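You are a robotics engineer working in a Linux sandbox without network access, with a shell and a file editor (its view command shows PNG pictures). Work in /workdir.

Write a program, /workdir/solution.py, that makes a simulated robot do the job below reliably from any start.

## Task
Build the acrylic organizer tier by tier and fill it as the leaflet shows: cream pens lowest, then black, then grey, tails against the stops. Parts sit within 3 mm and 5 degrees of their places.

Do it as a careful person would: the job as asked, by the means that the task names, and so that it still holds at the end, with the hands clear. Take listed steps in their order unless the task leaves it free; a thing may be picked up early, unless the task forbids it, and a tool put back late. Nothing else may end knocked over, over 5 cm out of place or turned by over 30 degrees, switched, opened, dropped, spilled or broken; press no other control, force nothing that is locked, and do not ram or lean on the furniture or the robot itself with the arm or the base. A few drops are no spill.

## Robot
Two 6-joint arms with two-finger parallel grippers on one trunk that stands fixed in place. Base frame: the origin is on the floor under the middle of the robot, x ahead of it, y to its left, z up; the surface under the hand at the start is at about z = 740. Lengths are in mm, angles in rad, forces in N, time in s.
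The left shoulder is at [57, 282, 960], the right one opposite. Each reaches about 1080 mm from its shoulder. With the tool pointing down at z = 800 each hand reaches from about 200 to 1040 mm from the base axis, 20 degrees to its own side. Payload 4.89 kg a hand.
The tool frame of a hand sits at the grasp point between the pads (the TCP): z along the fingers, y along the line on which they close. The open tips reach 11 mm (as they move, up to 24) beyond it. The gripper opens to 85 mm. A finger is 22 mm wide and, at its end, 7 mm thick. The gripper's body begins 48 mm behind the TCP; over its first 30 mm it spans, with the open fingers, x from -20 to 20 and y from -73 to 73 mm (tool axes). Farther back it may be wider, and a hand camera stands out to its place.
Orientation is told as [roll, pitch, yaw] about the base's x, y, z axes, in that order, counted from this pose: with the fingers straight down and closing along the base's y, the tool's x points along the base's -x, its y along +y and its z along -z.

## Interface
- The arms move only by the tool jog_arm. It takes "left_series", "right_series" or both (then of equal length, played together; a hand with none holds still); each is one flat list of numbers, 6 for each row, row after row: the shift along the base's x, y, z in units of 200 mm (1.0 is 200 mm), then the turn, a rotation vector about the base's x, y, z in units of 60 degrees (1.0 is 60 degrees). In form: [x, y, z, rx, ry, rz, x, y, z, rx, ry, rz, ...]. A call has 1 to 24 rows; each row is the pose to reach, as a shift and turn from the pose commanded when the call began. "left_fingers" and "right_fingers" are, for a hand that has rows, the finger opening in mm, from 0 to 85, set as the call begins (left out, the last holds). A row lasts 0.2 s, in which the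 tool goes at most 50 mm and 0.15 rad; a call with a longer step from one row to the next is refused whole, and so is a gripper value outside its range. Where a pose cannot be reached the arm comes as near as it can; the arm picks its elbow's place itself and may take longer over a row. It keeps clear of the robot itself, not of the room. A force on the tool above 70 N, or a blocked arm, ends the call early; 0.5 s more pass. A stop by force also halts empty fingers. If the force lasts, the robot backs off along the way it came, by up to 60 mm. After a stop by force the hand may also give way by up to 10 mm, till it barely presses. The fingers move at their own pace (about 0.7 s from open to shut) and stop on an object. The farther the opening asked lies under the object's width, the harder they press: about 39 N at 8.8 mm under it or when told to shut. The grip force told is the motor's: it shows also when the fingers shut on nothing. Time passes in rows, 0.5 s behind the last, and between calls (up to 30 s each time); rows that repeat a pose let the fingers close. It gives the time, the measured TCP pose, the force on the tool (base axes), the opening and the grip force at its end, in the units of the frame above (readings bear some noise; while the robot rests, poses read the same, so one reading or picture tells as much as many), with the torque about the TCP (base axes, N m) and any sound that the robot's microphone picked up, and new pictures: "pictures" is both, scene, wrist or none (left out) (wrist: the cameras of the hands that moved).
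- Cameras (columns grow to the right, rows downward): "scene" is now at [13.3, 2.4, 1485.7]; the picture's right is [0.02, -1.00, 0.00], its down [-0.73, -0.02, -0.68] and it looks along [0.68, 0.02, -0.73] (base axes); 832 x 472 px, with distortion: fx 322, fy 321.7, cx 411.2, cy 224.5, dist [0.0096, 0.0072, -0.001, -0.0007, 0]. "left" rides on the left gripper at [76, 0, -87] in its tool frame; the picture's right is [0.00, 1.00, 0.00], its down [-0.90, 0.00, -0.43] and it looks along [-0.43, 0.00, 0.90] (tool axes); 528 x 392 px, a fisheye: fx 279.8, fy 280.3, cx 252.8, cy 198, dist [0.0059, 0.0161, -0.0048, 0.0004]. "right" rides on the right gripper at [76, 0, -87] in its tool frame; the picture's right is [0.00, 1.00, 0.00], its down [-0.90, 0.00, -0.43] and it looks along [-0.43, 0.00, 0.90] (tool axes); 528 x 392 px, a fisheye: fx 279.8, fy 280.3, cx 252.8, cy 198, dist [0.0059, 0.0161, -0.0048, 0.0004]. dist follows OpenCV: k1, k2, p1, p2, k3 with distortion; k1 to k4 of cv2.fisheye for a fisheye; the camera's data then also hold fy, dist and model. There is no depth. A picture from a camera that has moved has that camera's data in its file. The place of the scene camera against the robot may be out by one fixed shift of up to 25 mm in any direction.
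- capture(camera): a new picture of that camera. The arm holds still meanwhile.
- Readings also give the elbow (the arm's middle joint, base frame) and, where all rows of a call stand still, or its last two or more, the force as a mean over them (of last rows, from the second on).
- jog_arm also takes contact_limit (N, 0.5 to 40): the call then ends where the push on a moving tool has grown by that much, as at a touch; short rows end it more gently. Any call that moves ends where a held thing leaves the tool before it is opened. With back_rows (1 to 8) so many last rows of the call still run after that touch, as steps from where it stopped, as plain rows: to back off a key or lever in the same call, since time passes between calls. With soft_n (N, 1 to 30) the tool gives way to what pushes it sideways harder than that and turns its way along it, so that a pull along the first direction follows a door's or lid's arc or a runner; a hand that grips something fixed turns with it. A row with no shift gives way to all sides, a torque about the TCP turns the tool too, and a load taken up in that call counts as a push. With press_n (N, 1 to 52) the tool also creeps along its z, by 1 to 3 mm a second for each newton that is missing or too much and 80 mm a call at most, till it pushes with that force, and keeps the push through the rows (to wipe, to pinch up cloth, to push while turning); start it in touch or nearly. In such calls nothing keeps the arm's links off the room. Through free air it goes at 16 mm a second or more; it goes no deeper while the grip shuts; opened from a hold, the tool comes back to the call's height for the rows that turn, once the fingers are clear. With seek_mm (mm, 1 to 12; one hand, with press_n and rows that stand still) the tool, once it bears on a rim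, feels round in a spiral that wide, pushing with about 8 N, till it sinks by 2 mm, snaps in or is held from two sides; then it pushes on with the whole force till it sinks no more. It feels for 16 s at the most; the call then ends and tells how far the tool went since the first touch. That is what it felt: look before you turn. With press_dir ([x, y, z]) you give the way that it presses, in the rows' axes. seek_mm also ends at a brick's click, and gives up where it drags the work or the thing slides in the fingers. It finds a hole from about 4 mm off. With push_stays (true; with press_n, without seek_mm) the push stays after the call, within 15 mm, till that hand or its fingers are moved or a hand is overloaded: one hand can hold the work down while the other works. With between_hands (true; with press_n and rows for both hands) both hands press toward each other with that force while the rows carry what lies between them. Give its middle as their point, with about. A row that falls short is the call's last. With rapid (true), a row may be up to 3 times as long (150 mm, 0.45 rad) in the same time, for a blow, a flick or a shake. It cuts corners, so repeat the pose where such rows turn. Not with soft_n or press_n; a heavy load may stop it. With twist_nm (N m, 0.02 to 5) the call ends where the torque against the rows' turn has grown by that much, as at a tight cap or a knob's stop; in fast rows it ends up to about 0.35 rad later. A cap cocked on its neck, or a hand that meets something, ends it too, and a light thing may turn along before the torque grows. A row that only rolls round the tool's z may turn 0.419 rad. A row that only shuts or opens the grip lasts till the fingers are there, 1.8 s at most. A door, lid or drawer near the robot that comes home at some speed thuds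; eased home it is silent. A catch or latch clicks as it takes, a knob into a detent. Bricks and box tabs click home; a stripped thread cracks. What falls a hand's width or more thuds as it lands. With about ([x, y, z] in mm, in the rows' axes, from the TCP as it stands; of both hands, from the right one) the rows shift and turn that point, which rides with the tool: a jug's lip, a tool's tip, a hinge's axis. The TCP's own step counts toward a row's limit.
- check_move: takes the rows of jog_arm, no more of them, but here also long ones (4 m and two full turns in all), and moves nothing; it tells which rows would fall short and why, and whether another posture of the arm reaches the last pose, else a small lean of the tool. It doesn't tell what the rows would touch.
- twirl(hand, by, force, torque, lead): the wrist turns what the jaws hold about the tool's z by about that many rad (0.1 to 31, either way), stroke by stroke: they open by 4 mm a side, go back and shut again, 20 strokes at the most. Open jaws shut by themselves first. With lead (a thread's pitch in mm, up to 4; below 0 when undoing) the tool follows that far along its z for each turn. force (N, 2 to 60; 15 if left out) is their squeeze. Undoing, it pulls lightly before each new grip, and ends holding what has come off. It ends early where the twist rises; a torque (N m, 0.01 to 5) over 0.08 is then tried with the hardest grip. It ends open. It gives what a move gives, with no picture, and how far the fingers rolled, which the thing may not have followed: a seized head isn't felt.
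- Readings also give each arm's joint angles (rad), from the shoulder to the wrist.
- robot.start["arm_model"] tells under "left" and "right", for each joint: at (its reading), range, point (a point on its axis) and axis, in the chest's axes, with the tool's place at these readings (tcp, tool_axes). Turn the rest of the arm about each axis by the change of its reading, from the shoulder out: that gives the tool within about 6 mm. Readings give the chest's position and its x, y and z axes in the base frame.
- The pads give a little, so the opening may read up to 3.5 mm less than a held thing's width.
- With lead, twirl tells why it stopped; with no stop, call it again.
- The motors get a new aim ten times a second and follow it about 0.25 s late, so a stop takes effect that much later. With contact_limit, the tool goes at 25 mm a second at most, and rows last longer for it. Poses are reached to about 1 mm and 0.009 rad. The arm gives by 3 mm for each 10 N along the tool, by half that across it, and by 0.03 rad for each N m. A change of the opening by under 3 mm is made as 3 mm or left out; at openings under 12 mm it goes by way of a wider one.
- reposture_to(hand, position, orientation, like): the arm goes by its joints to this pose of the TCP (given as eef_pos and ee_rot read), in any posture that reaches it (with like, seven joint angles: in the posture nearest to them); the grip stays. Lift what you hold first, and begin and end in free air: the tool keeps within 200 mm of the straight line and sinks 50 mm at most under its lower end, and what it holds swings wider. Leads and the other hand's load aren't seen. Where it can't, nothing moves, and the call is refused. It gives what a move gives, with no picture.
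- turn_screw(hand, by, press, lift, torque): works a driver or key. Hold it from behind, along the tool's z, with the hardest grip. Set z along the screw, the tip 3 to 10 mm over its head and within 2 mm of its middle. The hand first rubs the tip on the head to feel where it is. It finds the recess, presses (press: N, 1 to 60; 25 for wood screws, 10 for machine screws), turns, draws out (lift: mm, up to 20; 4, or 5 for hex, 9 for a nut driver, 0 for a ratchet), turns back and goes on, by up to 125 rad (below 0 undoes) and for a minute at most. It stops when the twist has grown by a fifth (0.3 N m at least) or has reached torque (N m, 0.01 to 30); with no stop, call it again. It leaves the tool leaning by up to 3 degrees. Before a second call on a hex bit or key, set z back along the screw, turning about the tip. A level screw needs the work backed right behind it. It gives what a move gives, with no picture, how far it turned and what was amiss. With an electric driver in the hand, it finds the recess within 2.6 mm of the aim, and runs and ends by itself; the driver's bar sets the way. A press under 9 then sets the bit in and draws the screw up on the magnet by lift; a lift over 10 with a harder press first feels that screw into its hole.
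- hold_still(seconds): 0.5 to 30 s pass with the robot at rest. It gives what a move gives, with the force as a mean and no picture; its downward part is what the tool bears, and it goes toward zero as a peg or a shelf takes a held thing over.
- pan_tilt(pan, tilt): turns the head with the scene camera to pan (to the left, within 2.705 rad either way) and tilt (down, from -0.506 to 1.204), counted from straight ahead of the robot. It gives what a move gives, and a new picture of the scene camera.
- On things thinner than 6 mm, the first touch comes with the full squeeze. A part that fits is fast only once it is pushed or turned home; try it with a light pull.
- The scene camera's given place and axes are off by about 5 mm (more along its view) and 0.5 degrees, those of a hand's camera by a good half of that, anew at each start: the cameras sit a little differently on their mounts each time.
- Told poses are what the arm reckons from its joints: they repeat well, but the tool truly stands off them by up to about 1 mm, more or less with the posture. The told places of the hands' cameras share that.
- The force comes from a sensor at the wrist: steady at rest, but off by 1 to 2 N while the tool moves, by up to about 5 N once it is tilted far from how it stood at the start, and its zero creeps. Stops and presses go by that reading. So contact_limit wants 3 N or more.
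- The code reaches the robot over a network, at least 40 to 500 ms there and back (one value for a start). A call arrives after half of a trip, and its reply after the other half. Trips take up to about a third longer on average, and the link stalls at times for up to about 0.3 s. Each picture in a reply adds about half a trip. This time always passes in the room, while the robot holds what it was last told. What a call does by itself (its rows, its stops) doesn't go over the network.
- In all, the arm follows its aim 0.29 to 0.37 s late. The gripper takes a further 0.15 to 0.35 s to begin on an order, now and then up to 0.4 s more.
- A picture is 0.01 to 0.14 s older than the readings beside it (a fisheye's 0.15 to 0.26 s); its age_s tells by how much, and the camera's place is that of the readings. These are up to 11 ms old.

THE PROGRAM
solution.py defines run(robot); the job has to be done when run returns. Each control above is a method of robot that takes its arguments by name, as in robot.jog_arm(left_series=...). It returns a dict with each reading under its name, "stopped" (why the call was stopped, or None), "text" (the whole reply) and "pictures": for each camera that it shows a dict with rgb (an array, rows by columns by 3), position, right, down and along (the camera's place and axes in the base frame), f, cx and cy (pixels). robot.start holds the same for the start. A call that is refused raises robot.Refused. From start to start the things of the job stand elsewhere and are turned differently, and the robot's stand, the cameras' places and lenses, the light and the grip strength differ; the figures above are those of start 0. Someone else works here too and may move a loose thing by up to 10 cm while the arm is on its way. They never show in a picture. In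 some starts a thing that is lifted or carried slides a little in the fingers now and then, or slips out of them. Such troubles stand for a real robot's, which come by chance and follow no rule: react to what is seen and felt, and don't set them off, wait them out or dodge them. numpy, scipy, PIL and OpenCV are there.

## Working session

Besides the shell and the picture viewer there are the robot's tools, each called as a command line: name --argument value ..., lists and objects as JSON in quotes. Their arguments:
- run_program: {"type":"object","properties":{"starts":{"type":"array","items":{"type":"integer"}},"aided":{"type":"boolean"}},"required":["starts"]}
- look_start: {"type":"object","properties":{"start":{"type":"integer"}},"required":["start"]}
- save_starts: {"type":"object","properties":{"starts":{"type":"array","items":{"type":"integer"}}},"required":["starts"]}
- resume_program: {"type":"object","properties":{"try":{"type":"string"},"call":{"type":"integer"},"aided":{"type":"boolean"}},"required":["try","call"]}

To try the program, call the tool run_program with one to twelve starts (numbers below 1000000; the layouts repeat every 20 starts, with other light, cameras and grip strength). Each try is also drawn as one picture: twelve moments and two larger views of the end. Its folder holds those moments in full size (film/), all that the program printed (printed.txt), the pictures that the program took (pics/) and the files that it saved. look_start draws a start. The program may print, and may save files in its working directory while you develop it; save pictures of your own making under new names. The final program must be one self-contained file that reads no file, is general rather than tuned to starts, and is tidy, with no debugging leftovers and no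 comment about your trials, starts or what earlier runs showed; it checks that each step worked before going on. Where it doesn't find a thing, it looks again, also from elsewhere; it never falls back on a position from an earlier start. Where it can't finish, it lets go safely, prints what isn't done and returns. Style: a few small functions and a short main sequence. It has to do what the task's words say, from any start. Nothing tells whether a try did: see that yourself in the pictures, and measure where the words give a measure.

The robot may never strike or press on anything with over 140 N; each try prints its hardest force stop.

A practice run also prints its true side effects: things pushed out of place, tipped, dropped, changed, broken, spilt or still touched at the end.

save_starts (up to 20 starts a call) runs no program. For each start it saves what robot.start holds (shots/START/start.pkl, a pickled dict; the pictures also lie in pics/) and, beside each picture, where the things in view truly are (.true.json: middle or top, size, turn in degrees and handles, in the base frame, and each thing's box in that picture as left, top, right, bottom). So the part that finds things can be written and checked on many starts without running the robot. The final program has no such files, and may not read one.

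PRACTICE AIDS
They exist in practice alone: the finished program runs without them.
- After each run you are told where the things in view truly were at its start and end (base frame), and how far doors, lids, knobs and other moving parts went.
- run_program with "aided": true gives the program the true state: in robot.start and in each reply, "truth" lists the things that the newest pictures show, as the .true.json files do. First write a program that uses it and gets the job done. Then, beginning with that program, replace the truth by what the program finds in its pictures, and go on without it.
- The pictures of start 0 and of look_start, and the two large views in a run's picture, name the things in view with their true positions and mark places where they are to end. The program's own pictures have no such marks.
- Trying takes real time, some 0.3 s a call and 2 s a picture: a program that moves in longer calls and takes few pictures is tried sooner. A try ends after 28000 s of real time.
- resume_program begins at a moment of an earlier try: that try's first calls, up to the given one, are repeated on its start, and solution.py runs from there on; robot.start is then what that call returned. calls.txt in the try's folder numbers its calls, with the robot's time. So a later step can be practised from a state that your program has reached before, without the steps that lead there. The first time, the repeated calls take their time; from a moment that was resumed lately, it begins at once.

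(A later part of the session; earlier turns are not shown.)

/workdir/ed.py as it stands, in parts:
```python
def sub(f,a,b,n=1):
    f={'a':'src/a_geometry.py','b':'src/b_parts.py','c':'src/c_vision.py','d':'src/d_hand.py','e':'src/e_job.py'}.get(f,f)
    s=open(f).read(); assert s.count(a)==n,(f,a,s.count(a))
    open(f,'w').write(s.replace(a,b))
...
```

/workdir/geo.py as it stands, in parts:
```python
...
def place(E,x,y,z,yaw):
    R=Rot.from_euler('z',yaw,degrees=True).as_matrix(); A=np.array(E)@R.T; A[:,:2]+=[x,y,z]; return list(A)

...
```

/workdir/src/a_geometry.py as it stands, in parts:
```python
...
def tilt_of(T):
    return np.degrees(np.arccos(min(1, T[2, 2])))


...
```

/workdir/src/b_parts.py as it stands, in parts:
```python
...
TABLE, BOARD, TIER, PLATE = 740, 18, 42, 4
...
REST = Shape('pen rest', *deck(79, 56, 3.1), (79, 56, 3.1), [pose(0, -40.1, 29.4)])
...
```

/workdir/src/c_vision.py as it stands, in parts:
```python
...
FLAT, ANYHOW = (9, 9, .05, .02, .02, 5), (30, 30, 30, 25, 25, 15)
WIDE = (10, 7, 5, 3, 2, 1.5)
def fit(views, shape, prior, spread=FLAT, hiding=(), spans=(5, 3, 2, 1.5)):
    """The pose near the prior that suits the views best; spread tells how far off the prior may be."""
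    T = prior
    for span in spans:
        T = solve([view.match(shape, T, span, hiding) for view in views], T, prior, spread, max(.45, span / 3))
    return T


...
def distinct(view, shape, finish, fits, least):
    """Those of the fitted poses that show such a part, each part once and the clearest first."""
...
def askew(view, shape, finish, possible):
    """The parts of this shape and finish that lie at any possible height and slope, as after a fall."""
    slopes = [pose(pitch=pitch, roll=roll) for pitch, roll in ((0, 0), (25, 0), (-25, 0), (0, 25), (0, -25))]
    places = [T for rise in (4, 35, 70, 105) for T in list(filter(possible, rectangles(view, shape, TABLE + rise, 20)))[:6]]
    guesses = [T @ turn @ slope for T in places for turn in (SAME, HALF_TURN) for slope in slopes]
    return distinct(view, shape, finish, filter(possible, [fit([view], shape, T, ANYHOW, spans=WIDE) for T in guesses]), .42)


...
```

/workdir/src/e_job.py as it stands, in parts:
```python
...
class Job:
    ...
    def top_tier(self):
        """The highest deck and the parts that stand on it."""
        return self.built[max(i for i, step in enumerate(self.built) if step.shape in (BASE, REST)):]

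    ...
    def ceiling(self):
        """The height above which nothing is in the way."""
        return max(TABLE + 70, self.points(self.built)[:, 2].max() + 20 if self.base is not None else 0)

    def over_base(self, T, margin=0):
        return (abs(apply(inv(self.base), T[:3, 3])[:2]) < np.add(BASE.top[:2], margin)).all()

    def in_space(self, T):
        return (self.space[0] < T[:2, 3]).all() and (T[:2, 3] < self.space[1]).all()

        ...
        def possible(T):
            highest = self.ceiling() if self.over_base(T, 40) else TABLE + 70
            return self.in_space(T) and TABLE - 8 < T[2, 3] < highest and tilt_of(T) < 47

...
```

```bash
cd /workdir && cat src/d_hand.py
```

```text
# ---------------------------------------------------------------- the arms

PLAY = 8                        # how much wider than a part the fingers open
IN_PADS = (1, 0, 1, 0, 1, 0)    # the ways in which a part can sit differently between the pads


class Hand:
    """One arm with its gripper and camera."""

    def __init__(self, robot, side):
        self.robot, self.side = robot, side
        self.shoulder = np.add(robot.start['arm_model'][side]['point'][0], robot.start['chest position'])
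        self.sign = np.sign(self.shoulder[1])
        self.home = pose(480, self.shoulder[1], 1000) @ DOWN
        self.offer = pose(500, 150 * self.sign, 950, roll=-45 * self.sign) @ pose(yaw=-90 * self.sign)
        self.read(robot.start)
        self.aim = self.at
        self.bracket = inv(self.at) @ camera_pose(robot.start['pictures'][side])
        self.correction, self.looks = SAME, 1

    def read(self, reply):
        roll, pitch, yaw = np.degrees(reply[f'{self.side}_ee_rot'])
        self.at = pose(*reply[f'{self.side}_eef_pos'], yaw, pitch, roll) @ DOWN
        self.gap = reply[f'{self.side}_finger_gap']

    def posture(self, T):
        """The arm's heading, the wrist's turn and the reach that is left, with the tool at T."""
        wrist = T[:3, 3] - 242 * T[:3, 2] - self.shoulder
        heading = np.arctan2(wrist[1], wrist[0]) + self.sign * np.arcsin(134 / max(134, norm(wrist[:2])))
        across = np.cos(heading) * Y - np.sin(heading) * X
        link = wrist - across * (wrist @ across) - 100 * unit(np.cross(T[:3, 2], across))
        return *np.degrees([heading, np.arctan2(-across @ T[:3, 0], across @ T[:3, 1])]), 812 - norm(link)

    def ease(self, T):
        """How far the pose is from the arm's limits; below zero it is beyond them."""
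        _, turn, reach = self.posture(T)
        return min(reach, 3 * (173 - abs(turn)))

    def reachable(self, T):
        """T, or a pose near it that is within the arm's limits."""
        while self.posture(T)[2] < 5:
            T = pose(*5 * unit(self.shoulder[:2] - T[:2, 3])) @ T
        turn = self.posture(T)[1]
        return T @ pose(yaw=turn - np.clip(turn, -172, 172))

    def path(self, goal, step):
        """Poses on the straight way to the goal; the wrist turns the way that it has room for."""
        ends = []
        for T in (self.aim, goal):
            yaw = sum(self.posture(T)[:2])
            ends.append(np.r_[T[:3, 3], yaw, to_vector(pose(yaw=-yaw) @ T @ DOWN)[3:]])
        change = ends[1] - ends[0]
        count = int(max(norm(change[:3]) / step, (np.radians(abs(change[3])) + norm(change[4:])) / .135)) + 1
        return [pose(*v[:4]) @ from_vector(np.r_[0, 0, 0, v[4:]]) @ DOWN for v in np.linspace(*ends, count + 1)[1:]]

    def move(self, goal, step=35, fingers=None, wait=1, **options):
        """Goes straight to the goal; tells whether it got there."""
        path = self.path(goal, step) + [goal] * wait
        if fingers is not None:
            options[f'{self.side}_fingers'] = float(fingers)
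        for first in range(0, len(path), 22):
            start, part = self.aim, path[first:first + 22]
            rows = [np.r_[(T - start)[:3, 3] / 200, to_vector(T @ inv(start))[3:] * 3 / np.pi] for T in part]
            reply = self.robot.jog_arm(**{f'{self.side}_series': np.ravel(rows).tolist()}, **options)
            self.read(reply)
            if reply['stopped'] or 'out of reach' in reply['text']:
                self.aim = self.at
                return False
            self.aim = part[-1]
        return True

    def seize(self, shape, T, grasp):
        """Feels its way to the grasp and shuts on the part at T; gives the part's pose in the tool frame.

        If the fingers don't get far enough or don't close on the part's width, the hand backs off and gives None.
        """
        self.move(backed(grasp, 36), wait=0)
        short = 0 if self.move(grasp, 5, contact_limit=6) else apart(self.at, grasp)[0]
        if short < max(3.5, shape.top[2] - 15):
            self.move(backed(self.aim, 1.5 * (short > 0)), fingers=0, wait=0)
        if abs(self.gap - shape.width) > 2.5:
            return self.release(shape.width)
        return from_vector(to_vector(inv(self.look().tool) @ grasp) * IN_PADS) @ inv(grasp) @ T

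    def release(self, width):
        self.move(self.aim, fingers=min(85, max(self.gap, width) + PLAY - 1), wait=2)
        self.move(self.reachable(backed(self.aim, 45)), 10, wait=0)

    def park(self):
        for T in (at_height(self.aim, max(self.aim[2, 3], self.home[2, 3])), self.home):
            if max(apart(self.aim, T)) > 3:
                self.move(self.reachable(T))

    def look(self):
        picture = self.robot.capture(camera=self.side)['pictures'][self.side]
        self.looks += 1
        self.bracket = self.bracket @ from_vector(to_vector(inv(self.at @ self.bracket) @ camera_pose(picture)) / self.looks)
        view = View(picture, self)
        self.aim = self.aim @ from_vector(to_vector(inv(self.aim) @ view.tool) / 2)
        return view
```

```bash
cd /workdir && cat src/e_job.py
```

```text
# ---------------------------------------------------------------- the job

class Unfinished(Exception):
    """The job can't go on."""


@dataclass(eq=False)
class Step:
    """A part as the leaflet has it: its place on the base, and the pins that it goes onto."""
    shape: Shape
    finish: str
    place: np.ndarray
    pins: Shape = None


def leaflet():
    def onto(sides, z0, z1):
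        return Shape('pins', np.array([edge for x in sides for edge in pins(x, z0, z1)]))

    steps = []
    for tier, colour in enumerate(('cream', 'black', 'grey')):
        z = BOARD + tier * TIER
        steps += [Step(PEN, colour, pose(x, 29, z + 5.15, roll=-8.2) @ pose(0, -50.8, 6)) for x in NOTCHES]
        side = (RISER, 'acrylic') if tier < 2 else (RAIL, 'wood')
        steps += [Step(*side, pose(x, 0, z), onto([x], z - .7, z + (7 if tier else 10))) for x in SIDES]
        if tier < 2:
            steps.append(Step(REST, 'acrylic', pose(z=z + TIER - PLATE), onto(SIDES, z + 37.5, z + 49)))
    return steps


def grasps(shape, T):
    """The poses in which a hand takes the part at T by its top, the finger tips off the table."""
    top = level(T) if shape is PEN or tilt_of(T) < 3 else T
    found = [top @ grip @ turn @ DOWN for grip in shape.grips for turn in (SAME, HALF_TURN)]
    return [at_height(P, max(P[2, 3], TABLE + 1.5 + tip_reach(shape.width))) for P in found]


def room(shape, grasp, points):
    """How far the hand, on its way down to this grasp, stays from the points."""
    q = apply(inv(grasp), points)
    boxes = [*hand_boxes(shape.width + PLAY), ((-42, -42, -300), (42, 42, -64)), ((40, -28, -130), (108, 28, -62))]
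    outside = [np.maximum(np.subtract(low, q) * (1, 1, 0), q - high).clip(0) for low, high in boxes]
    return norm(outside, axis=2).min()


@dataclass
class Load:
    """A part in the hand: where it lay, and its pose in the tool frame."""
    shape: Shape
    origin: np.ndarray
    held: np.ndarray


SPACE = (-300, -520), (205, 520)    # to work in, from the base; behind it stands the leaflet, beside it a wall
STATIONS = grid((540, 680, 430), range(-400, 401, 200))
PROBES = [(r * np.cos(a), r * np.sin(a)) for r, count in ((0, 1), (1.1, 6), (2.2, 11))
          for a in np.linspace(0, 2 * np.pi, count, endpoint=False)]


class Job:
    def __init__(self, robot):
        self.hands = Hand(robot, 'left'), Hand(robot, 'right')
        self.steps, self.built = leaflet(), [Step(BASE, 'wood', SAME)]
        self.hand, self.load, self.base, self.space, self.views = None, None, None, None, []
        self.last_seen, self.astray, self.missed = {}, set(), []

    # ---- what is built so far

    def left_to_do(self):
        return [step for step in self.steps if step not in self.built]

    def top_tier(self):
        """The highest deck and the parts that stand on it."""
        return self.built[max(i for i, step in enumerate(self.built) if step.shape in (BASE, REST)):]

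    def standing(self, steps, but=None):
        return [(step.shape, self.base @ step.place) for step in steps if step is not but]

    def points(self, steps):
        return np.vstack([apply(T, shape.edges[:, :3]) for shape, T in self.standing(steps)])

    def ceiling(self):
        """The height above which nothing is in the way."""
        return max(TABLE + 70, self.points(self.built)[:, 2].max() + 20 if self.base is not None else 0)

    def over_base(self, T, margin=0):
        return (abs(apply(inv(self.base), T[:3, 3])[:2]) < np.add(BASE.top[:2], margin)).all()

    def in_space(self, T):
        return (self.space[0] < T[:2, 3]).all() and (T[:2, 3] < self.space[1]).all()

    def masks(self, view, shape, T):
        """Whether the organizer stands before the part at T, or in its place."""
        sight, top = np.linspace(apply(T, shape.top[2] * Z), view.camera[:3, 3], 60), self.points(self.built)[:, 2].max()
        return any(self.over_base(pose(*p), 10) for p in sight if p[2] < top + 10)

    def is_built_in(self, shape, T):
        return any(other is shape and (abs(apply(inv(P), T[:3, 3])) < (7, 40, 15)).all()
                   and abs(wrap(2 * (yaw_of(T) - yaw_of(P)))) < 12 for other, P in self.standing(self.built))

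    def final_room(self, shape, T):
        """The room for taking the part at T once the organizer stands at its full height."""
        return room(shape, grasps(shape, T)[0], self.points(self.steps))

    # ---- getting about

    def use(self, hand):
        if hand is not self.hand:
            for other in self.hands:
                if other is not hand:
                    other.park()
            self.hand, self.views = hand, []

    def travel(self, goal, fingers=None):
        """Goes up till the fingers and their load clear everything, across, and down to the goal."""
        hand, z = self.hand, self.ceiling() + 25
        if self.load:
            hangs = max(T[2, 3] - self.load.shape.edges_at(T @ self.load.held)[:, 2].min() for T in (hand.aim, goal))
            z = self.ceiling() + 6 + hangs
        for T in [backed(P, max(0, z - P[2, 3]) / -P[2, 2]) for P in (hand.aim, goal)]:
            if max(apart(hand.aim, T)) > 3 and max(apart(T, goal)) > 3 and not hand.move(hand.reachable(T), wait=0):
                return False
        return hand.move(hand.reachable(goal), fingers=fingers, wait=2)

    def look_from(self, goal):
        self.travel(goal, None if self.load else 85)
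        return self.hand.look()

    def look_down(self, T, yaw, aside, height):
        """A view of the place T from that height, the hand turned to yaw and shifted aside."""
        return self.look_from(pose(*T[:2, 3], max(T[2, 3] + height, self.ceiling() + 25), yaw) @ pose(10, aside) @ DOWN)

    # ---- finding things

    def overviews(self, near):
        """Views of the table, from over this place first and then from farther and farther off."""
        others = sorted(STATIONS, key=lambda station: norm(station - near))
        for x, y, z in [(near[0] - 60, near[1], 1000), *((x, y, 1070) for x, y in others)]:
            goal = pose(x, y, z) @ DOWN
            self.use(max(self.hands, key=lambda hand: hand.ease(goal) + 150 * (hand is self.hand)))
            yield self.look_from(goal)

    def loose_parts(self, view, step):
        """The parts for this step that the view shows in the trays or on the table, clear and cramped ones first."""
        shape, low = step.shape, TABLE + (16 if step.shape is PEN else 4)
        found = [T for T in sightings(view, shape, step.finish, low) if not self.masks(view, shape, T) and self.in_space(T)]
        best = max((view.score(shape, T) for T in found), default=0)
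        found.sort(key=lambda T: self.final_room(shape, T) + 1000 * (view.score(shape, T) < .7 * best))
        return [(shape, T) for T in found]

    def stray_parts(self, view, step):
        """The parts for this step that lie out of place on the organizer, on other parts, tilted or fallen over."""
        def possible(T):
            highest = self.ceiling() if self.over_base(T, 40) else TABLE + 70
            return self.in_space(T) and TABLE - 8 < T[2, 3] < highest and tilt_of(T) < 47

        shape, finish, found = step.shape, step.finish, []
        if shape in FALLEN:
            found += [(FALLEN[shape], T) for T in askew(view, FALLEN[shape], finish, possible)]
        if shape is not PEN:
            found += [(shape, T) for T in askew(view, shape, finish, possible) if tilt_of(T) > 4 or T[2, 3] > TABLE + 15]
        found += [(shape, T) for T in sightings(view, shape, finish, (self.base @ step.place)[2, 3]) if self.over_base(T, 40)]
        return sorted((part for part in found if not self.is_built_in(*part)), key=lambda part: -view.score(*part))

    def free_spot(self, view, shape, T):
        """The nearest place to the left or right of T where the view shows bare table, well off the organizer."""
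        around_base = grid((-100, 100), range(-70, 71, 10), [0]), grid(range(-90, 91, 10), (-80, 80), [0])
        table = np.nanmedian(view.colours(self.base, np.vstack(around_base)), 0)
        patch = grid(*(np.arange(-half - 30, half + 31, 3) for half in shape.top[:2]), [0])
        for shift in sorted(grid((-100, -50, 0), range(-500, 501, 20)), key=norm):
            spot = at_height(pose(*shift) @ level(T), TABLE)
            bare = norm(unit(view.colours(spot, patch)) - unit(table), axis=1) < .08
            if bare.mean() > .99 and self.final_room(shape, spot) > 50 and self.in_space(spot) and self.hand.posture(raised(spot, 150) @ DOWN)[2] > 0:
                return spot
        return None

    def find_base(self):
        """Finds the organizer by its highest deck."""
        deck = self.top_tier()[0]
        for view in self.overviews(np.array([600, 70]) if self.base is None else self.base[:2, 3]):
            T = clearest(view, deck.shape, deck.finish, TABLE + deck.place[2, 3])
            if T is not None:
                self.base = at_height(level(T), TABLE)
                if self.space is None:
                    self.space = (self.base[:2, 3] + SPACE).clip((300, -np.inf))
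                return
        raise Unfinished('the base was not found')

    def calibrate(self, hand):
        """Finds how the hand's camera sits on its mount, from views of the bare base."""
        for _ in range(3):
            self.use(hand)
            hand.correction, heading = SAME, hand.posture(self.base @ DOWN)[0]
            views = [self.look_down(self.base, heading + turn, aside, height)
                     for turn, aside, height in ((-110, 0, 130), (0, -30, 170), (0, 25, 90), (110, 0, 130))]
            seen = [clearest(view, BASE, 'wood', TABLE) for view in views]
            if all(T is not None for T in seen):
                matches = [view.match(BASE, T, 1.5) for view, T in zip(views, seen)]
                scores = [view.score(BASE, T) for view, T in zip(views, seen)]
                T = prior = at_height(level(seen[0]), TABLE)
                for tolerance in (30, 8, 2, .7, .5, .45):
                    T = solve(matches, T, prior, FLAT, tolerance, calibrate=True)
                    if tolerance < 8:
                        matches = [view.match(BASE, T, 2) for view in views]
                if all(view.score(BASE, T) > .8 * alone for view, alone in zip(views, scores)):
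                    self.base = T
                    return
            self.find_base()
        raise Unfinished(f'the {hand.side} camera could not be calibrated')

    def survey(self):
        """Measures the organizer from two sides."""
        hand, (deck, *parts) = self.hand, self.top_tier()
        for _ in range(3):
            self.use(hand)
            T = self.base @ deck.place
            self.views = [self.look_down(T, yaw_of(hand.aim), aside, 100) for aside in (-35, 35)]
            T = fit(self.views, deck.shape, T, FLAT, self.standing(parts), (7, 5, 3, 2, 1.5))
            self.base = T @ inv(deck.place)
            if min(view.score(deck.shape, T, self.standing(parts)) for view in self.views) > .25:
                return
            self.find_base()
        raise Unfinished('the organizer could not be measured')

    def sits_right(self, step):
        """Whether the last survey shows this part in its place."""
        shape, place, others = step.shape, self.base @ step.place, self.standing(self.top_tier(), but=step)
        starts = [pose(y=y) for y in (1, -3, -7)] if shape is PEN else [SAME]
        fits = [fit(self.views, shape, place @ start, (4, 4, 3, 2, .01 if shape is PEN else 2, 3), others) for start in starts]
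        T = max(fits, key=lambda P: score(self.views, shape, P, others))
        x, y, z, *turn = to_vector(inv(place) @ T)
        readings = [recognise(view, shape, step.finish, T) for view in self.views]
        reversed_ = all(P is not None and P[:3, 1] @ T[:3, 1] < 0 for P in readings)
        return (score(self.views, shape, T, others) > (.25 if shape is PEN else .4) and not reversed_
                and abs(x) < 2.5 and -2.5 < y < 2.5 + 2 * (shape is PEN) and abs(z) < 3.5 and np.degrees(norm(turn)) < 3)

    # ---- handling things

    def choose(self, shape, T, goals, hands):
        """The hand, its pose at the part and the part's goal that leave the arm and the hand most room."""
        def merit(option):
            hand, grasp, goal = option
            ease = min(hand.ease(raised(P, by)) for P in (grasp, goal @ inv(T) @ grasp) for by in (0, 40))
            own_side = hand.sign * (T - self.base)[1, 3] > 0
            misses = sum(max(apart(grasp, other)) < 15 for other in self.missed)
            return 3 * min(ease, 8) + min(ease, 40) / 4 + min(room(shape, grasp, obstacles), 20) + 12 * own_side - 10 * misses

        obstacles = self.points(self.built)
        return max(((hand, grasp, goal) for hand in hands for grasp in grasps(shape, T)
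                    for goal in (goals if shape.upright is None else [hand.offer])), key=merit)

    def inspect(self, shape, finish, guess, goals):
        """Measures a part from close by, with the hand ending over it; None if it isn't there or can't be got at."""
        hand = self.hand
        over = at_height(self.choose(shape, guess, goals, [hand])[1], guess[2, 3])
        first = self.look_down(over, yaw_of(over), 40, 95 + shape.top[2])
        if shape is not PEN and tilt_of(guess) > 4:
            found = [fit([first], shape, guess, ANYHOW, spans=WIDE)]
        else:
            found = [T for T in sightings(first, shape, finish, guess[2, 3]) if self.over_base(T) <= (guess[2, 3] > TABLE + 17)]
        found = [T for T in found if first.score(shape, T) > .33 and tilt_of(T) < 47 and not self.is_built_in(shape, T)]
        if not found:
            return None
        T = min(found, key=lambda P: apart(P, guess)[0])
        grasp = self.choose(shape, T, goals, [hand])[1]
        if not (room(shape, backed(grasp, 36), self.points(self.built)) and self.travel(backed(grasp, 55), shape.width + PLAY)):
            return None
        views = first, hand.look()
        T = recognise(views[1], shape, finish, triangulate(views, shape, T))
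        return T if T is not None and min(view.score(shape, T) for view in views) > .33 and T[2, 3] > TABLE - 3.5 else None

    def pick(self, shape, T, grasp):
        hand = self.hand
        if max(apart(hand.aim, backed(grasp, 55))) > 12:
            self.travel(backed(grasp, 55))
        held = hand.seize(shape, T, grasp)
        if held is None:
            self.missed.append(grasp)
        else:
            self.load = Load(shape, T, held)
            hand.move(backed(hand.aim, 40), 10, wait=0)

    def holds(self):
        return self.load is not None and self.hand.gap > self.load.shape.width - 2.5

    def let_go(self):
        self.hand.release(self.load.shape.width)
        self.load = None

    def hand_over(self, bar, goals):
        """Passes a fallen bar to the other hand, which takes it by its top; gives the goal that suits.

        Which side of a rail is its top shows only here: if the other hand sees the holes, the rail is turned round.
        """
        giver, taker, fallen = self.hand, self.hands[self.hand is self.hands[0]], self.load
        for turn in (SAME, HALF_TURN):
            taker.park()
            if not (self.holds() and self.travel(giver.offer @ turn @ inv(fallen.held)) and self.holds()):
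                return None
            T = giver.at @ fallen.held @ turn @ fallen.shape.upright
            _, grasp, goal = self.choose(bar, T, goals, [taker])
            taker.move(backed(grasp, 60), fingers=bar.width + 2 * PLAY, wait=2)
            if bar is RISER or unevenness(taker.look(), T) < .05:
                break
        held = taker.seize(bar, T, grasp)
        if held is None:
            return taker.park()
        self.let_go()
        self.use(taker)
        self.load = Load(bar, level(fallen.origin), held)
        self.survey()
        return goal

    def slide(self):
        """How far the load has slid down between the fingers."""
        view, load = self.hand.look(), self.load
        return max(np.arange(0, 30, .25), key=lambda z: view.score(load.shape, view.tool @ pose(z=z) @ load.held))

    def base_has_moved(self, view):
        """Whether the view shows the highest deck elsewhere than the last survey did."""
        deck, *parts = self.top_tier()
        T, hiding = self.base @ deck.place, [*self.standing(parts), (self.load.shape, view.tool @ self.load.held)]
        return self.load.shape is not REST and view.score(deck.shape, fit([view], deck.shape, T, FLAT, hiding, (3, 2, 1.5)), hiding) < .15

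    def seat(self, step, turn):
        """Brings the load to its place and feels it home; tells whether it got there."""
        hand, place = self.hand, step.place @ turn
        if not (self.holds() and self.travel(raised(self.base @ place @ inv(self.load.held), 28)) and self.holds()):
            return False
        if self.base_has_moved(hand.look()):
            return False
        return self.lay_in(place) if step.shape is PEN else self.push_on(step.pins, place)

    def lay_in(self, place):
        """Lowers the pen into its notches short of the stop wall, and slides it up to the wall."""
        hand = self.hand
        short, home = (raised(self.base @ place @ pose(y=y) @ inv(self.load.held), .4) for y in (-2, .8))
        hand.move(raised(short, 26), 10)
        early = not hand.move(short, 2, contact_limit=5)
        if not self.holds() or hand.at[2, 3] > short[2, 3] + 7:
            return False
        return hand.move(raised(home, early * (hand.at[2, 3] + 1 - short[2, 3])), 1)

    def push_on(self, pins, place):
        """Lowers the load onto its pins; where it lands on them instead, it is tried a little aside."""
        hand = self.hand
        frame = fit(self.views, pins, self.base, (.8, .8, .05, .02, .02, .8), self.standing(self.top_tier()), (3, 2, 1.5))
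        for x, y in PROBES:
            goal = frame @ pose(x, y) @ place @ inv(self.load.held)
            hand.move(at_height(goal, hand.aim[2, 3]), 10)
            if hand.move(raised(goal, -7), 2, contact_limit=5) or not self.holds():
                break
            short = hand.at[2, 3] - goal[2, 3]
            slid = 0 if short < 4 else self.slide()
            if short < max(4, 2 + slid):
                return True
            hand.move(raised(hand.aim, 7), 10, wait=0)
            if slid > 12:
                break
        return False

    def set_down(self, T):
        """Lays the load down at T."""
        goal = T @ inv(self.load.held)
        if self.travel(raised(goal, 30)):
            self.hand.move(raised(goal, -.5), 3, contact_limit=5)
        self.let_go()

    def take(self, shape, finish, guess, goals):
        """Tries to take the part that was seen at guess; gives the goal that suits its grasp."""
        self.use(self.choose(shape, guess, goals, self.hands)[0])
        if not self.views:
            self.survey()
        T = self.inspect(shape, finish, guess, goals)
        if T is None:
            return None
        _, grasp, goal = self.choose(shape, T, goals, [self.hand])
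        self.last_seen[shape, finish] = T
        self.pick(shape, T, grasp)
        return goal

    def fetch(self, step, goals):
        """Looks for a part for the step till one is there for the taking; gives the goal that suits."""
        near = self.last_seen.get((step.shape, step.finish), self.base)[:2, 3]
        for thorough in (step in self.astray, True):
            for view in self.overviews(near):
                for shape, guess in (self.stray_parts(view, step)[:3] if thorough else []) + self.loose_parts(view, step)[:4]:
                    goal = self.take(shape, step.finish, guess, goals)
                    if goal is not None:
                        return goal
        raise Unfinished(f'no loose {step.finish} {step.shape.name} was found')

    def lose(self, step, T):
        """Notes that the part for this step lies somewhere near T, perhaps fallen."""
        self.astray.add(step)
        self.last_seen[step.shape, step.finish] = T

    def verify(self):
        """Takes back the steps whose parts aren't seen in their places, at a second look either."""
        doubted = [step for step in self.top_tier() if step.shape is not BASE]
        for _ in range(2):
            self.survey()
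            doubted = [step for step in doubted if not self.sits_right(step)]
            if not doubted:
                return
        for step in doubted:
            self.built.remove(step)
            self.lose(step, self.base @ step.place)

    def install(self, step):
        """One try at a step."""
        place = self.base @ step.place
        goals = [place, place @ HALF_TURN] if step.shape in (RISER, RAIL) else [place]
        goal = self.fetch(step, goals)
        if not self.load:
            return self.astray.add(step)
        if self.load.shape is not step.shape:
            goal = self.hand_over(step.shape, goals)
        if goal is not None and self.seat(step, inv(place) @ goal):
            self.let_go()
            self.built.append(step)
        elif self.holds():
            self.set_down(self.load.origin)
        else:
            self.load = None
            self.lose(step, self.hand.at)
        self.verify()

    def make_room(self):
        """Moves rails that could not be reached beside the finished tiers out onto the bare table."""
        step = self.steps[-1]
        for _ in range(3):
            view = next(self.overviews(self.base[:2, 3]))
            cramped = [T for _, T in self.loose_parts(view, step) if self.final_room(RAIL, T) < 15 and view.score(RAIL, T) > .45]
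            if not cramped:
                return
            aside = cramped[0][:2, 3] + (0, 2 * (cramped[0] - self.base)[1, 3])
            spot = self.free_spot(next(self.overviews(aside)), RAIL, cramped[0])
            goal = None if spot is None else self.take(RAIL, 'wood', cramped[0], [spot, spot @ HALF_TURN])
            if self.load:
                self.set_down(goal)

    def build(self):
        for _ in range(2 * len(self.steps)):
            if self.left_to_do():
                self.install(self.left_to_do()[0])

    def finish(self):
        """Lays down what is still held, clears the hands and tells what isn't done."""
        if self.holds():
            self.set_down(self.load.origin)
        for hand in self.hands:
            hand.park()
        for step in self.left_to_do():
            print(f'Not done: {step.finish} {step.shape.name} at {step.place[:3, 3].round()} on the base.')


def run(robot):
    job = Job(robot)
    try:
        job.find_base()
        for hand in job.hands:
            job.calibrate(hand)
        job.make_room()
        job.build()
    except (Unfinished, robot.Refused) as reason:
        print(f'Stopped: {reason}.')
    job.finish()
```

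```bash
cd /workdir && cat mk.sh dbg.py drop.py q6.py rv.py off.py lg.sh smoke.py summ.py
```

```text
#!/bin/sh
cd /workdir
if [ "$1" = final ]; then cat src/[a-z]_*.py > solution.py; else cat src/[a-z]_*.py dbg.py $1 > solution.py; fi
python3 -c "import ast;ast.parse(open('solution.py').read())" && wc -l solution.py


# ======================= debug wrapper =======================
import pickle as _pk, time as _tm, functools as _ft, traceback as _tb
_LOG=open('log.txt','w'); _S={'n':0,'clock':0,'views':[],'known':{},'t0':_tm.time(),'on':False,'stops':0,'truth':None}
def fmt(T): return None if T is None else ' '.join('%.1f'%x for x in np.r_[T[:3,3], Rotation.from_matrix(T[:3,:3]).as_euler('xyz',degrees=True)])
def log(*a): print('%4d %5.0f'%(_S['n'],_S['clock']),*a,file=_LOG,flush=True)
class _Robot:
    def __init__(s,r): s.r=r; s.start=r.start; s.Refused=r.Refused; s.watch(r.start.get('truth')); _S['on']=True
    def watch(s,truth):
        for t in truth or []:
            k=_S['known'].setdefault(t['name'],[])
            if not any(norm(np.subtract(t['centre'],c))<3.5 for c in k):
                k.append(t['centre'])
                if _S['on']: log('      TRUTH',t['name'],t['centre'],t['yaw'],t['tilt'])
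    def __getattr__(s,name):
        def call(**kw):
            rep=getattr(s.r,name)(**kw); _S['n']+=1; _S['clock']=rep.get('clock',_S['clock'])
            if name=='capture': s.watch(rep.get('truth')); _S['truth']=rep.get('truth')
            side='left' if 'left_series' in kw else 'right'
            if rep.get('stopped'): _S['stops']+=1
            if rep.get('stopped') and (_S['stops']<3 or 'as much as was asked' not in rep['stopped']): log('   STOP','touch' if 'as much as was asked' in rep['stopped'] else '!!!'+rep['stopped'][:140],rep.get(side+'_eef_pos'),rep.get(side+'_finger_gap'),rep.get(side+'_ft_force'))
            if 'out of reach' in rep.get('text',''): log('   NOTE reach',rep['text'][:200].replace('\n',' '))
            for k in rep:
                if 'out of reach' in k or 'sound' in k or 'heard' in k: log('   NOTE',k,rep[k])
            return rep
        return call
def _wrap(cls,name,after):
    f=getattr(cls,name)
    def g(self,*a,**k):
        r=f(self,*a,**k)
        try: after(self,r,*a,**k)
        except Exception: log('DBGERR',_tb.format_exc()[-300:])
        return r
    setattr(cls,name,g)
def _look(h,v):
    v.id=len(_S['views']); _S['views'].append(dict(side=h.side,gap=h.gap,correction=h.correction,bracket=h.bracket,call=_S['n'],told=v.told,truth=_S['truth'])); _pk.dump(_S['views'],open('views.pkl','wb'))
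_wrap(Hand,'look',_look)
_wrap(Job,'find_base',lambda j,r:log('BASE',fmt(j.base)))
_wrap(Job,'calibrate',lambda j,r,h:log('CALIB',h.side,fmt(j.base),'|',fmt(h.correction)))
def _sv(j,r):
    d,*p=j.top_tier(); log('  survey',j.hand.side[0],'v',[v.id for v in j.views],fmt(j.base),[round(v.score(d.shape,j.base@d.place,j.standing(p)),2) for v in j.views])
_wrap(Job,'survey',_sv)
def _sr(j,r,step):
    if r and step is not j.built[-1]: return
    shape=step.shape; place,others=j.base@step.place,j.standing(j.top_tier(),but=step)
    T=max([fit(j.views,shape,place@pose(y=y),(4,4,3,2,.01 if shape is PEN else 2,3),others) for y in ((1,-3,-7) if shape is PEN else (0,))],key=lambda P:score(j.views,shape,P,others))
    log('  sits' if r else '  !!!SITS NOT',j.steps.index(step),step.shape.name,fmt(inv(place)@T),[round(v.score(step.shape,T,others),2) for v in j.views])
_wrap(Job,'sits_right',_sr)
_wrap(Job,'loose_parts',lambda j,r,v,step:log('  loose v',v.id,j.hand.side[0],[(int(T[0,3]),int(T[1,3]),int(T[2,3]),round(v.score(s,T),2)) for s,T in r]))
_wrap(Job,'stray_parts',lambda j,r,v,step:log('  stray v',v.id,j.hand.side[0],[(s.name,*np.rint(T[:3,3]).astype(int).tolist(),round(tilt_of(T)),round(v.score(s,T),2)) for s,T in r]))
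_wrap(Job,'hand_over',lambda j,r,b,g:log('  hand_over' if r is not None else '  !!!HAND OVER FAILED',[(fmt(h.at),h.gap) for h in j.hands],fmt(j.load and j.load.held)))
_un=unevenness
def unevenness(v,T):
    r=_un(v,T); log('  uneven v',v.id,round(r,3),fmt(T)); return r
_tri=triangulate
def triangulate(views,shape,T):
    P=_tri(views,shape,T); log('  tri v',[v.id for v in views],fmt(P),[round(v.score(shape,P),2) for v in views]); return P
_wrap(Job,'inspect',lambda j,r,shape,f,g,goals:r is None and log('  !!!REJECT',fmt(g)))
_wrap(Job,'pick',lambda j,r,shape,T,G:log('  pick' if j.load else '  !!!PICK FAILED',j.hand.side[0],j.hand.gap,fmt(j.load and j.load.held)))
def _bm(j,r,view):
    W=view.tool@j.load.held
    tr=[t for t in _S['truth'] or [] if norm(np.subtract(t['centre'],W[:3,3]))<35 and t['centre'][2]>W[2,3]-14]
    log('  inhand v',view.id,'px 0 true',[(np.round(apply(inv(W),np.array(t['centre'],float)),1).tolist(),t['tilt']) for t in tr])
    d,*p=j.top_tier(); T,h=j.base@d.place,j.standing(p)+[(j.load.shape,W)]; log('  hover' if not r else '  !!!BASE MOVED',len(view.outline(d.shape,T,h)[0]),round(view.score(d.shape,fit([view],d.shape,T,FLAT,h,(3,2,1.5)),h),2),j.load.shape.name)
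_wrap(Job,'base_has_moved',_bm)
_wrap(Job,'seat',lambda j,r,step,turn:log('  seat' if r else '  !!!SEAT FAILED',fmt(inv(j.base@step.place@turn)@j.hand.at@j.load.held),j.hand.gap,'stops',_S['stops']))
_wrap(Job,'slide',lambda j,r:log('  slide',r,'z',j.hand.at[2,3]))
_wrap(Job,'set_down',lambda j,r,T:log('  set_down',fmt(T)))
_wrap(Job,'free_spot',lambda j,r,v,sh,T:log('  free_spot v',v.id,fmt(r)))
_inst=Job.install
def _install(j,step):
    _S['stops']=0; log('STEP',j.steps.index(step),step.finish,step.shape.name,'real %d'%(_tm.time()-_S['t0'])); return _inst(j,step)
Job.install=_install
_print=print
def print(*a,**k):
    if k: return _print(*a,**k)
    log('PRINT',*a); _S['p']=_S.get('p',0)+1
    if _S['p']<3: _print(*a)
def _final(robot):
    tr=robot.capture(camera='scene').get('truth')
    if not tr: return
    b=[t for t in tr if t['name']=='organizer base'][0]; B=pose(*b['centre'][:2],740,b['yaw']); o=[]
    for t in tr:
        q=apply(inv(B),np.array(t['centre'],float)); o.append((round(q[2]),t['name'].split()[-1 if 'acr' in t['name'] else 0][:4],round(q[0],1),round(q[1],1),round(wrap(t['yaw']-b['yaw'])),t['tilt']))
    log('FINAL',' '.join('%s(%.1f,%.1f,%d;%d,%d)'%(n,x,y,z,a,t) for z,n,x,y,a,t in sorted(o)))
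_run=run
def run(robot):
    try: _run(_Robot(robot))
    except Exception: log(_tb.format_exc()); _print('CRASH see log')
    try: _final(robot)
    except Exception: log('DBGERR',_tb.format_exc()[-300:])
    log('END real %d'%(_tm.time()-_S['t0']))

# ======================= forced drops (test only) =======================
_leaflet=leaflet
def leaflet(): return [s for s in _leaflet() if s.shape is not PEN]
_travel=Job.travel; _D={}
def _trav(j,goal,fingers=None):
    if j.load and j.built and 'rng' not in _D:
        _D['rng']=r=np.random.default_rng(int(abs(j.space[0][1])*1000)+SEED); _D['plan']={k:r.uniform(0,.95) for k in PLAN(r)}; log('DROPPLAN',_D['plan'])
    k=len(j.built)-1
    if j.load and j.load.shape in (RISER,REST) and k in _D['plan'] and j.left_to_do()[0].shape is j.load.shape:
        f=_D['plan'].pop(k); h=j.hand
        z=j.ceiling()+6+h.aim[2,3]-j.load.shape.edges_at(h.aim@j.load.held)[:,2].min()
        h.move(at_height(h.aim,z),wait=0); p=h.path(h.reachable(at_height(goal,z)),10); h.move(p[int(f*len(p))],wait=0)
        h.move(h.aim,fingers=16,wait=3); h.move(h.aim,fingers=0); log('  !!!FORCED DROP',j.load.shape.name,round(f,2),fmt(h.at),h.gap)
        return False
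    return _travel(j,goal,fingers)
Job.travel=_trav
SEED=0
def PLAN(r): return [int(r.choice([0,1,3,4]))]
from rv import *
class J(Job):
    def __init__(s,base,n):
        s.steps=leaflet(); s.built=[Step(BASE,'wood',SAME)]+s.steps[:n]; s.base=base; s.space=(base[:2,3]+SPACE).clip((300,-np.inf))
def show(j,v,k):
    t=time.time(); r=j.stray_parts(v,j.steps[k]); print(v.id,round(time.time()-t),[(s.name,*np.rint(T[:3,3]).astype(int).tolist(),round(tilt_of(T)),round(v.score(s,T),2)) for s,T in r],flush=True)
if __name__=='__main__':
    j=J(P(478,64.4,740,0,0,7.5),6); print('3010 rest 535 223 763 t20; riser 464 293 t14; fallen 603 296')
    show(j,rview('014_start3010',66),6); show(j,rview('014_start3010',66),11)
    j=J(P(478,64.4,740,0,0,7.5),12)
    for i in (112,113,114,115): show(j,rview('014_start3010',i),13)
    show(j,rview('014_start3010',112),12)
    j=J(P(620,-52,740,0,0,175),13); print('2015 rest 619 -75 848 t10')
    for i in (123,124,125,126): show(j,rview('013_start2015',i),13)
    j=J(P(568,161,740,0,0,-90),13); print('526 rest 585 282 800 t43')
    for i in (139,140,141,142): show(j,rview('011_start526',i),13)
from o2 import *
_V={}
def rviews(run):
    if run not in _V: _V[run]=pickle.load(open(f'runs/{run}/views.pkl','rb'))
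    return _V[run]
def rview(run,i,corr=None):
    d=rviews(run)[i]; h=FakeHand(d['gap'],d['correction'] if corr is None else corr); h.bracket=d['bracket']
    v=View(lib.load(sorted([f for f in glob.glob(f'runs/{run}/pics/*.png') if '/000_' not in f],key=lambda f:int(f.split('/')[-1].split('_')[0]))[i]),h); v.id=i; v.truth=d['truth']; return v
def P(x,y,z,r,p,yw): return pose(x,y,z,yw,p,r)
import glob,json,pickle,time,re,sys
src=''.join(open(f).read() for f in sorted(glob.glob('/workdir/src/[a-z]_*.py')))
exec(compile(src,'core','exec'))
import lib
from mont import mont
def fmt(T): return np.round(np.r_[T[:3,3], Rotation.from_matrix(T[:3,:3]).as_euler('xyz',degrees=True)],2).tolist()
class FakeHand:
    def __init__(s,gap=85,corr=SAME): s.gap,s.correction,s.bracket=gap,corr,pose(76,0,-87,90,0,-25.5)
def mkview(path,gap=85,corr=SAME): return View(lib.load(path),FakeHand(gap,corr))
def corr_of(run,side):
    l=[x for x in open(run+'/printed.txt') if x.startswith('calib')][side=='right']; v=eval(l[l.rindex('['):]); return pose(*v[:3],v[5],v[4],v[3])
def draw(view,items,sc=2,mask=False):
    im=cv2.resize(view.picture['rgb'][:,:,::-1],None,fx=sc,fy=sc,interpolation=cv2.INTER_CUBIC)
    if mask: im[cv2.resize(view.free,None,fx=sc,fy=sc)==0]|=np.array([80,0,0],np.uint8)
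    for it in items:
        shape,T,label=it[:3]; col=it[3] if len(it)>3 else (0,0,255)
        p,uv,n,_=view.outline(shape,T,[])
        for a in (uv+.5)*sc-.5: cv2.circle(im,tuple(np.rint(a*16).astype(int)),6,col,-1,cv2.LINE_AA,4)
        if label: cv2.putText(im,label,tuple(((view.project(T,np.zeros(3))+.5)*sc).astype(int)),0,.45,(0,255,255),1)
    return im
#!/bin/sh
# lg.sh run from-pattern lines
awk "/$2/,0" runs/$1/log.txt | grep -v -E "survey|inhand|hover|  sits|STOP touch|loose v.*\[\]|stray v.*\[\]" | cut -c1-${4:-170} | head -${3:-30}
from o2 import *
v=mkview('shots/6/pics/000_left.png')
print('base',fmt(clearest(v,BASE,'wood',TABLE)))
for sh,f,z in ((RAIL,'wood',744),(RISER,'acrylic',744),(REST,'acrylic',744),(PEN,'black',756)):
    t=time.time(); print(sh.name,[(int(T[0,3]),int(T[1,3]),round(v.score(sh,T),2)) for T in sightings(v,sh,f,z)],round(time.time()-t,1))
import ast,builtins
tree=ast.parse(src); names={n.id for n in ast.walk(tree) if isinstance(n,ast.Name) and isinstance(n.ctx,ast.Load)}
defined={n.id for n in ast.walk(tree) if isinstance(n,ast.Name) and not isinstance(n.ctx,ast.Load)}|{a.arg for n in ast.walk(tree) if isinstance(n,ast.arguments) for a in n.args+n.kwonlyargs+[x for x in (n.vararg,n.kwarg) if x]}|{n.name for n in ast.walk(tree) if isinstance(n,(ast.FunctionDef,ast.ClassDef,ast.ExceptHandler))}
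print('undefined',names-defined-set(dir(builtins))-{'np','cv2','inv','norm','Rotation','dataclass'},'unused',{n.name for n in ast.walk(tree) if isinstance(n,ast.FunctionDef)}-names-{n.attr for n in ast.walk(tree) if isinstance(n,ast.Attribute)})
at={n.attr for n in ast.walk(tree) if isinstance(n,ast.Attribute) and isinstance(n.value,ast.Name) and n.value.id in('self','job','hand','view','load')}
st={n.attr for n in ast.walk(tree) if isinstance(n,ast.Attribute) and isinstance(n.ctx,ast.Store)}
print('attrs?',at-st-defined)
import sys,glob,re
NOM={'pen':0,'riser':24.5,'pen rest':12,'rail':0}
for d in sorted(glob.glob('runs/%s_*'%sys.argv[1])):
    try: L=open(d+'/log.txt').read().split('\n')
    except Exception as e: print(d,'no log'); continue
    steps=[l for l in L if ' STEP ' in l]; print('==',d[5:],'installs',len(steps),[l[5:] for l in L if 'END real' in l]); cur=''; n=0
    for l in L:
        m=re.search(r'STEP (\d+) \w+ (.*) real',l)
        if m: cur,name=m.group(1),m.group(2)
        out=None
        if 'inhand' in l and cur:
            m=re.search(r'px (\S+) true \[\(\[(.*?)\], (\d+)\)',l)
            if m:
                x,y,z=map(float,m.group(2).split(',')); t=int(m.group(3))
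                if abs(z-NOM[name])>2.1 or abs(y)>2.3 or (2.5<t<79) or 86<t and name=='pen' and 0: out='slide %s px %s true %s tilt %d'%(name,m.group(1),(x,y,round(z-NOM[name],1)),t)
        elif '!!!' in l or 'TRUTH' in l and cur=='' or 'DBGERR' in l or 'Error' in l or 'PRINT St' in l or 'NOTE' in l: out=' '.join(l[10:].split())[:int(sys.argv[2]) if len(sys.argv)>2 else 110]
        elif ' seat ' in l and not l.endswith(('stops 0','stops 1')): out=l[10:].strip()
        if out and 'TRUTH' not in out:
            n+=1
            if n<14: print('  ',l[:4],'s'+cur,out)
    nd=sum('Not done' in l for l in L)
    if nd: print('   NOT DONE',nd)
    for l in L:
        if 'FINAL' in l:
            bad=[]
            for n,x,y,z,a,t in re.findall(r'(\w+)\((\S+?),(\S+?),(\S+?);(\S+?),(\S+?)\)',l):
                x,y,z,a,t=map(float,(x,y,z,a,t))
                if n in('sign','tech','call'): e=(min(abs(x-k) for k in(-39,-13,13,39)),abs(y+19.6),abs(z-{'sign':36,'tech':78,'call':120}[n]),abs(t-82))
                elif n=='rise': e=(abs(abs(x)-70),abs(y),min(abs(z-43),abs(z-85)),t)
                elif n=='rest': e=(abs(x),abs(y),min(abs(z-69),abs(z-111)),t)
                else: continue
                if max(e)>2.1: bad.append((n,x,y,z,a,t))
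            print('   final off:',bad[:6])
```

```bash
cd /workdir && cat ed.py && python3 - <<'E'
from ed import *
sub('e',"""        def possible(T):
            highest = self.ceiling() if self.over_base(T, 40) else TABLE + 70
            return self.in_space(T) and TABLE - 8 < T[2, 3] < highest and tilt_of(T) < 47

        shape, finish, found = step.shape, step.finish, []
""","""        def possible(T):
            lowest = TABLE + (deck.place[2, 3] + deck.shape.top[2] if self.over_base(T) else 0) - 8
            highest = self.ceiling() if self.over_base(T, 40) else TABLE + 70
            return self.in_space(T) and lowest < T[2, 3] < highest and tilt_of(T) < 47

        shape, finish, deck, found = step.shape, step.finish, self.top_tier()[0], []
""")
sub('c',"""    return distinct(view, shape, finish, filter(possible, [fit([view], shape, T, ANYHOW, spans=WIDE) for T in guesses]), .42)
""","""    fits = [fit([view], shape, T, ANYHOW, spans=WIDE) for T in guesses]
    return distinct(view, shape, finish, filter(possible, fits), .42 if shape is REST else .6)
""")
E
time python3 q6.py
```

```text
def sub(f,a,b,n=1):
    f={'a':'src/a_geometry.py','b':'src/b_parts.py','c':'src/c_vision.py','d':'src/d_hand.py','e':'src/e_job.py'}.get(f,f)
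    s=open(f).read(); assert s.count(a)==n,(f,a,s.count(a))
    open(f,'w').write(s.replace(a,b))
def between(f,a,b,new):
    f={'a':'src/a_geometry.py','b':'src/b_parts.py','c':'src/c_vision.py','d':'src/d_hand.py','e':'src/e_job.py'}.get(f,f)
    s=open(f).read(); assert s.count(a)==1,(f,a,s.count(a)); i=s.index(a); j=s.index(b,i+1) if b else len(s)
    open(f,'w').write(s[:i]+new+s[j:])
3010 rest 535 223 763 t20; riser 464 293 t14; fallen 603 296
66 13 []
66 37 [('riser', 521, 86, 800, 0, 0.31), ('riser', 403, 57, 800, 0, 0.3)]
112 17 [('pen rest', 534, 219, 764, 20, 0.53)]
113 25 [('pen rest', 534, 218, 765, 20, 0.59)]
114 23 [('pen rest', 537, 217, 761, 21, 0.53)]
115 22 [('pen rest', 535, 218, 764, 20, 0.64)]
112 38 [('fallen riser', 461, 52, 796, 21, 0.61)]
2015 rest 619 -75 848 t10
123 15 []
124 23 [('pen rest', 620, -77, 847, 11, 0.56)]
125 20 [('pen rest', 620, -76, 847, 11, 0.56)]
126 22 [('pen rest', 617, -75, 847, 10, 0.6)]
526 rest 585 282 800 t43
139 17 []
140 24 []
141 23 []
142 15 []
real	5m35.526s
user	5m36.926s
sys	0m0.855s
```

```bash
cd /workdir && sed -i 's/.42 if shape is REST else .6)/.42 if shape is REST else .65)/' src/c_vision.py && python3 smoke.py && ./mk.sh drop.py
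```

```text
base [566.77, 161.95, 747.35, 0.31, -0.45, -89.42]
rail [(664, 296, 0.72), (525, 296, 0.61)] 3.7
riser [(665, 333, 0.74), (526, 369, 0.72), (665, 369, 0.7), (526, 333, 0.63)] 4.0
pen rest [(526, 478, 0.55), (664, 478, 0.54)] 1.9
pen [] 4.9
undefined set() unused {'__init__', 'run'}
attrs? set()
1155 solution.py
```

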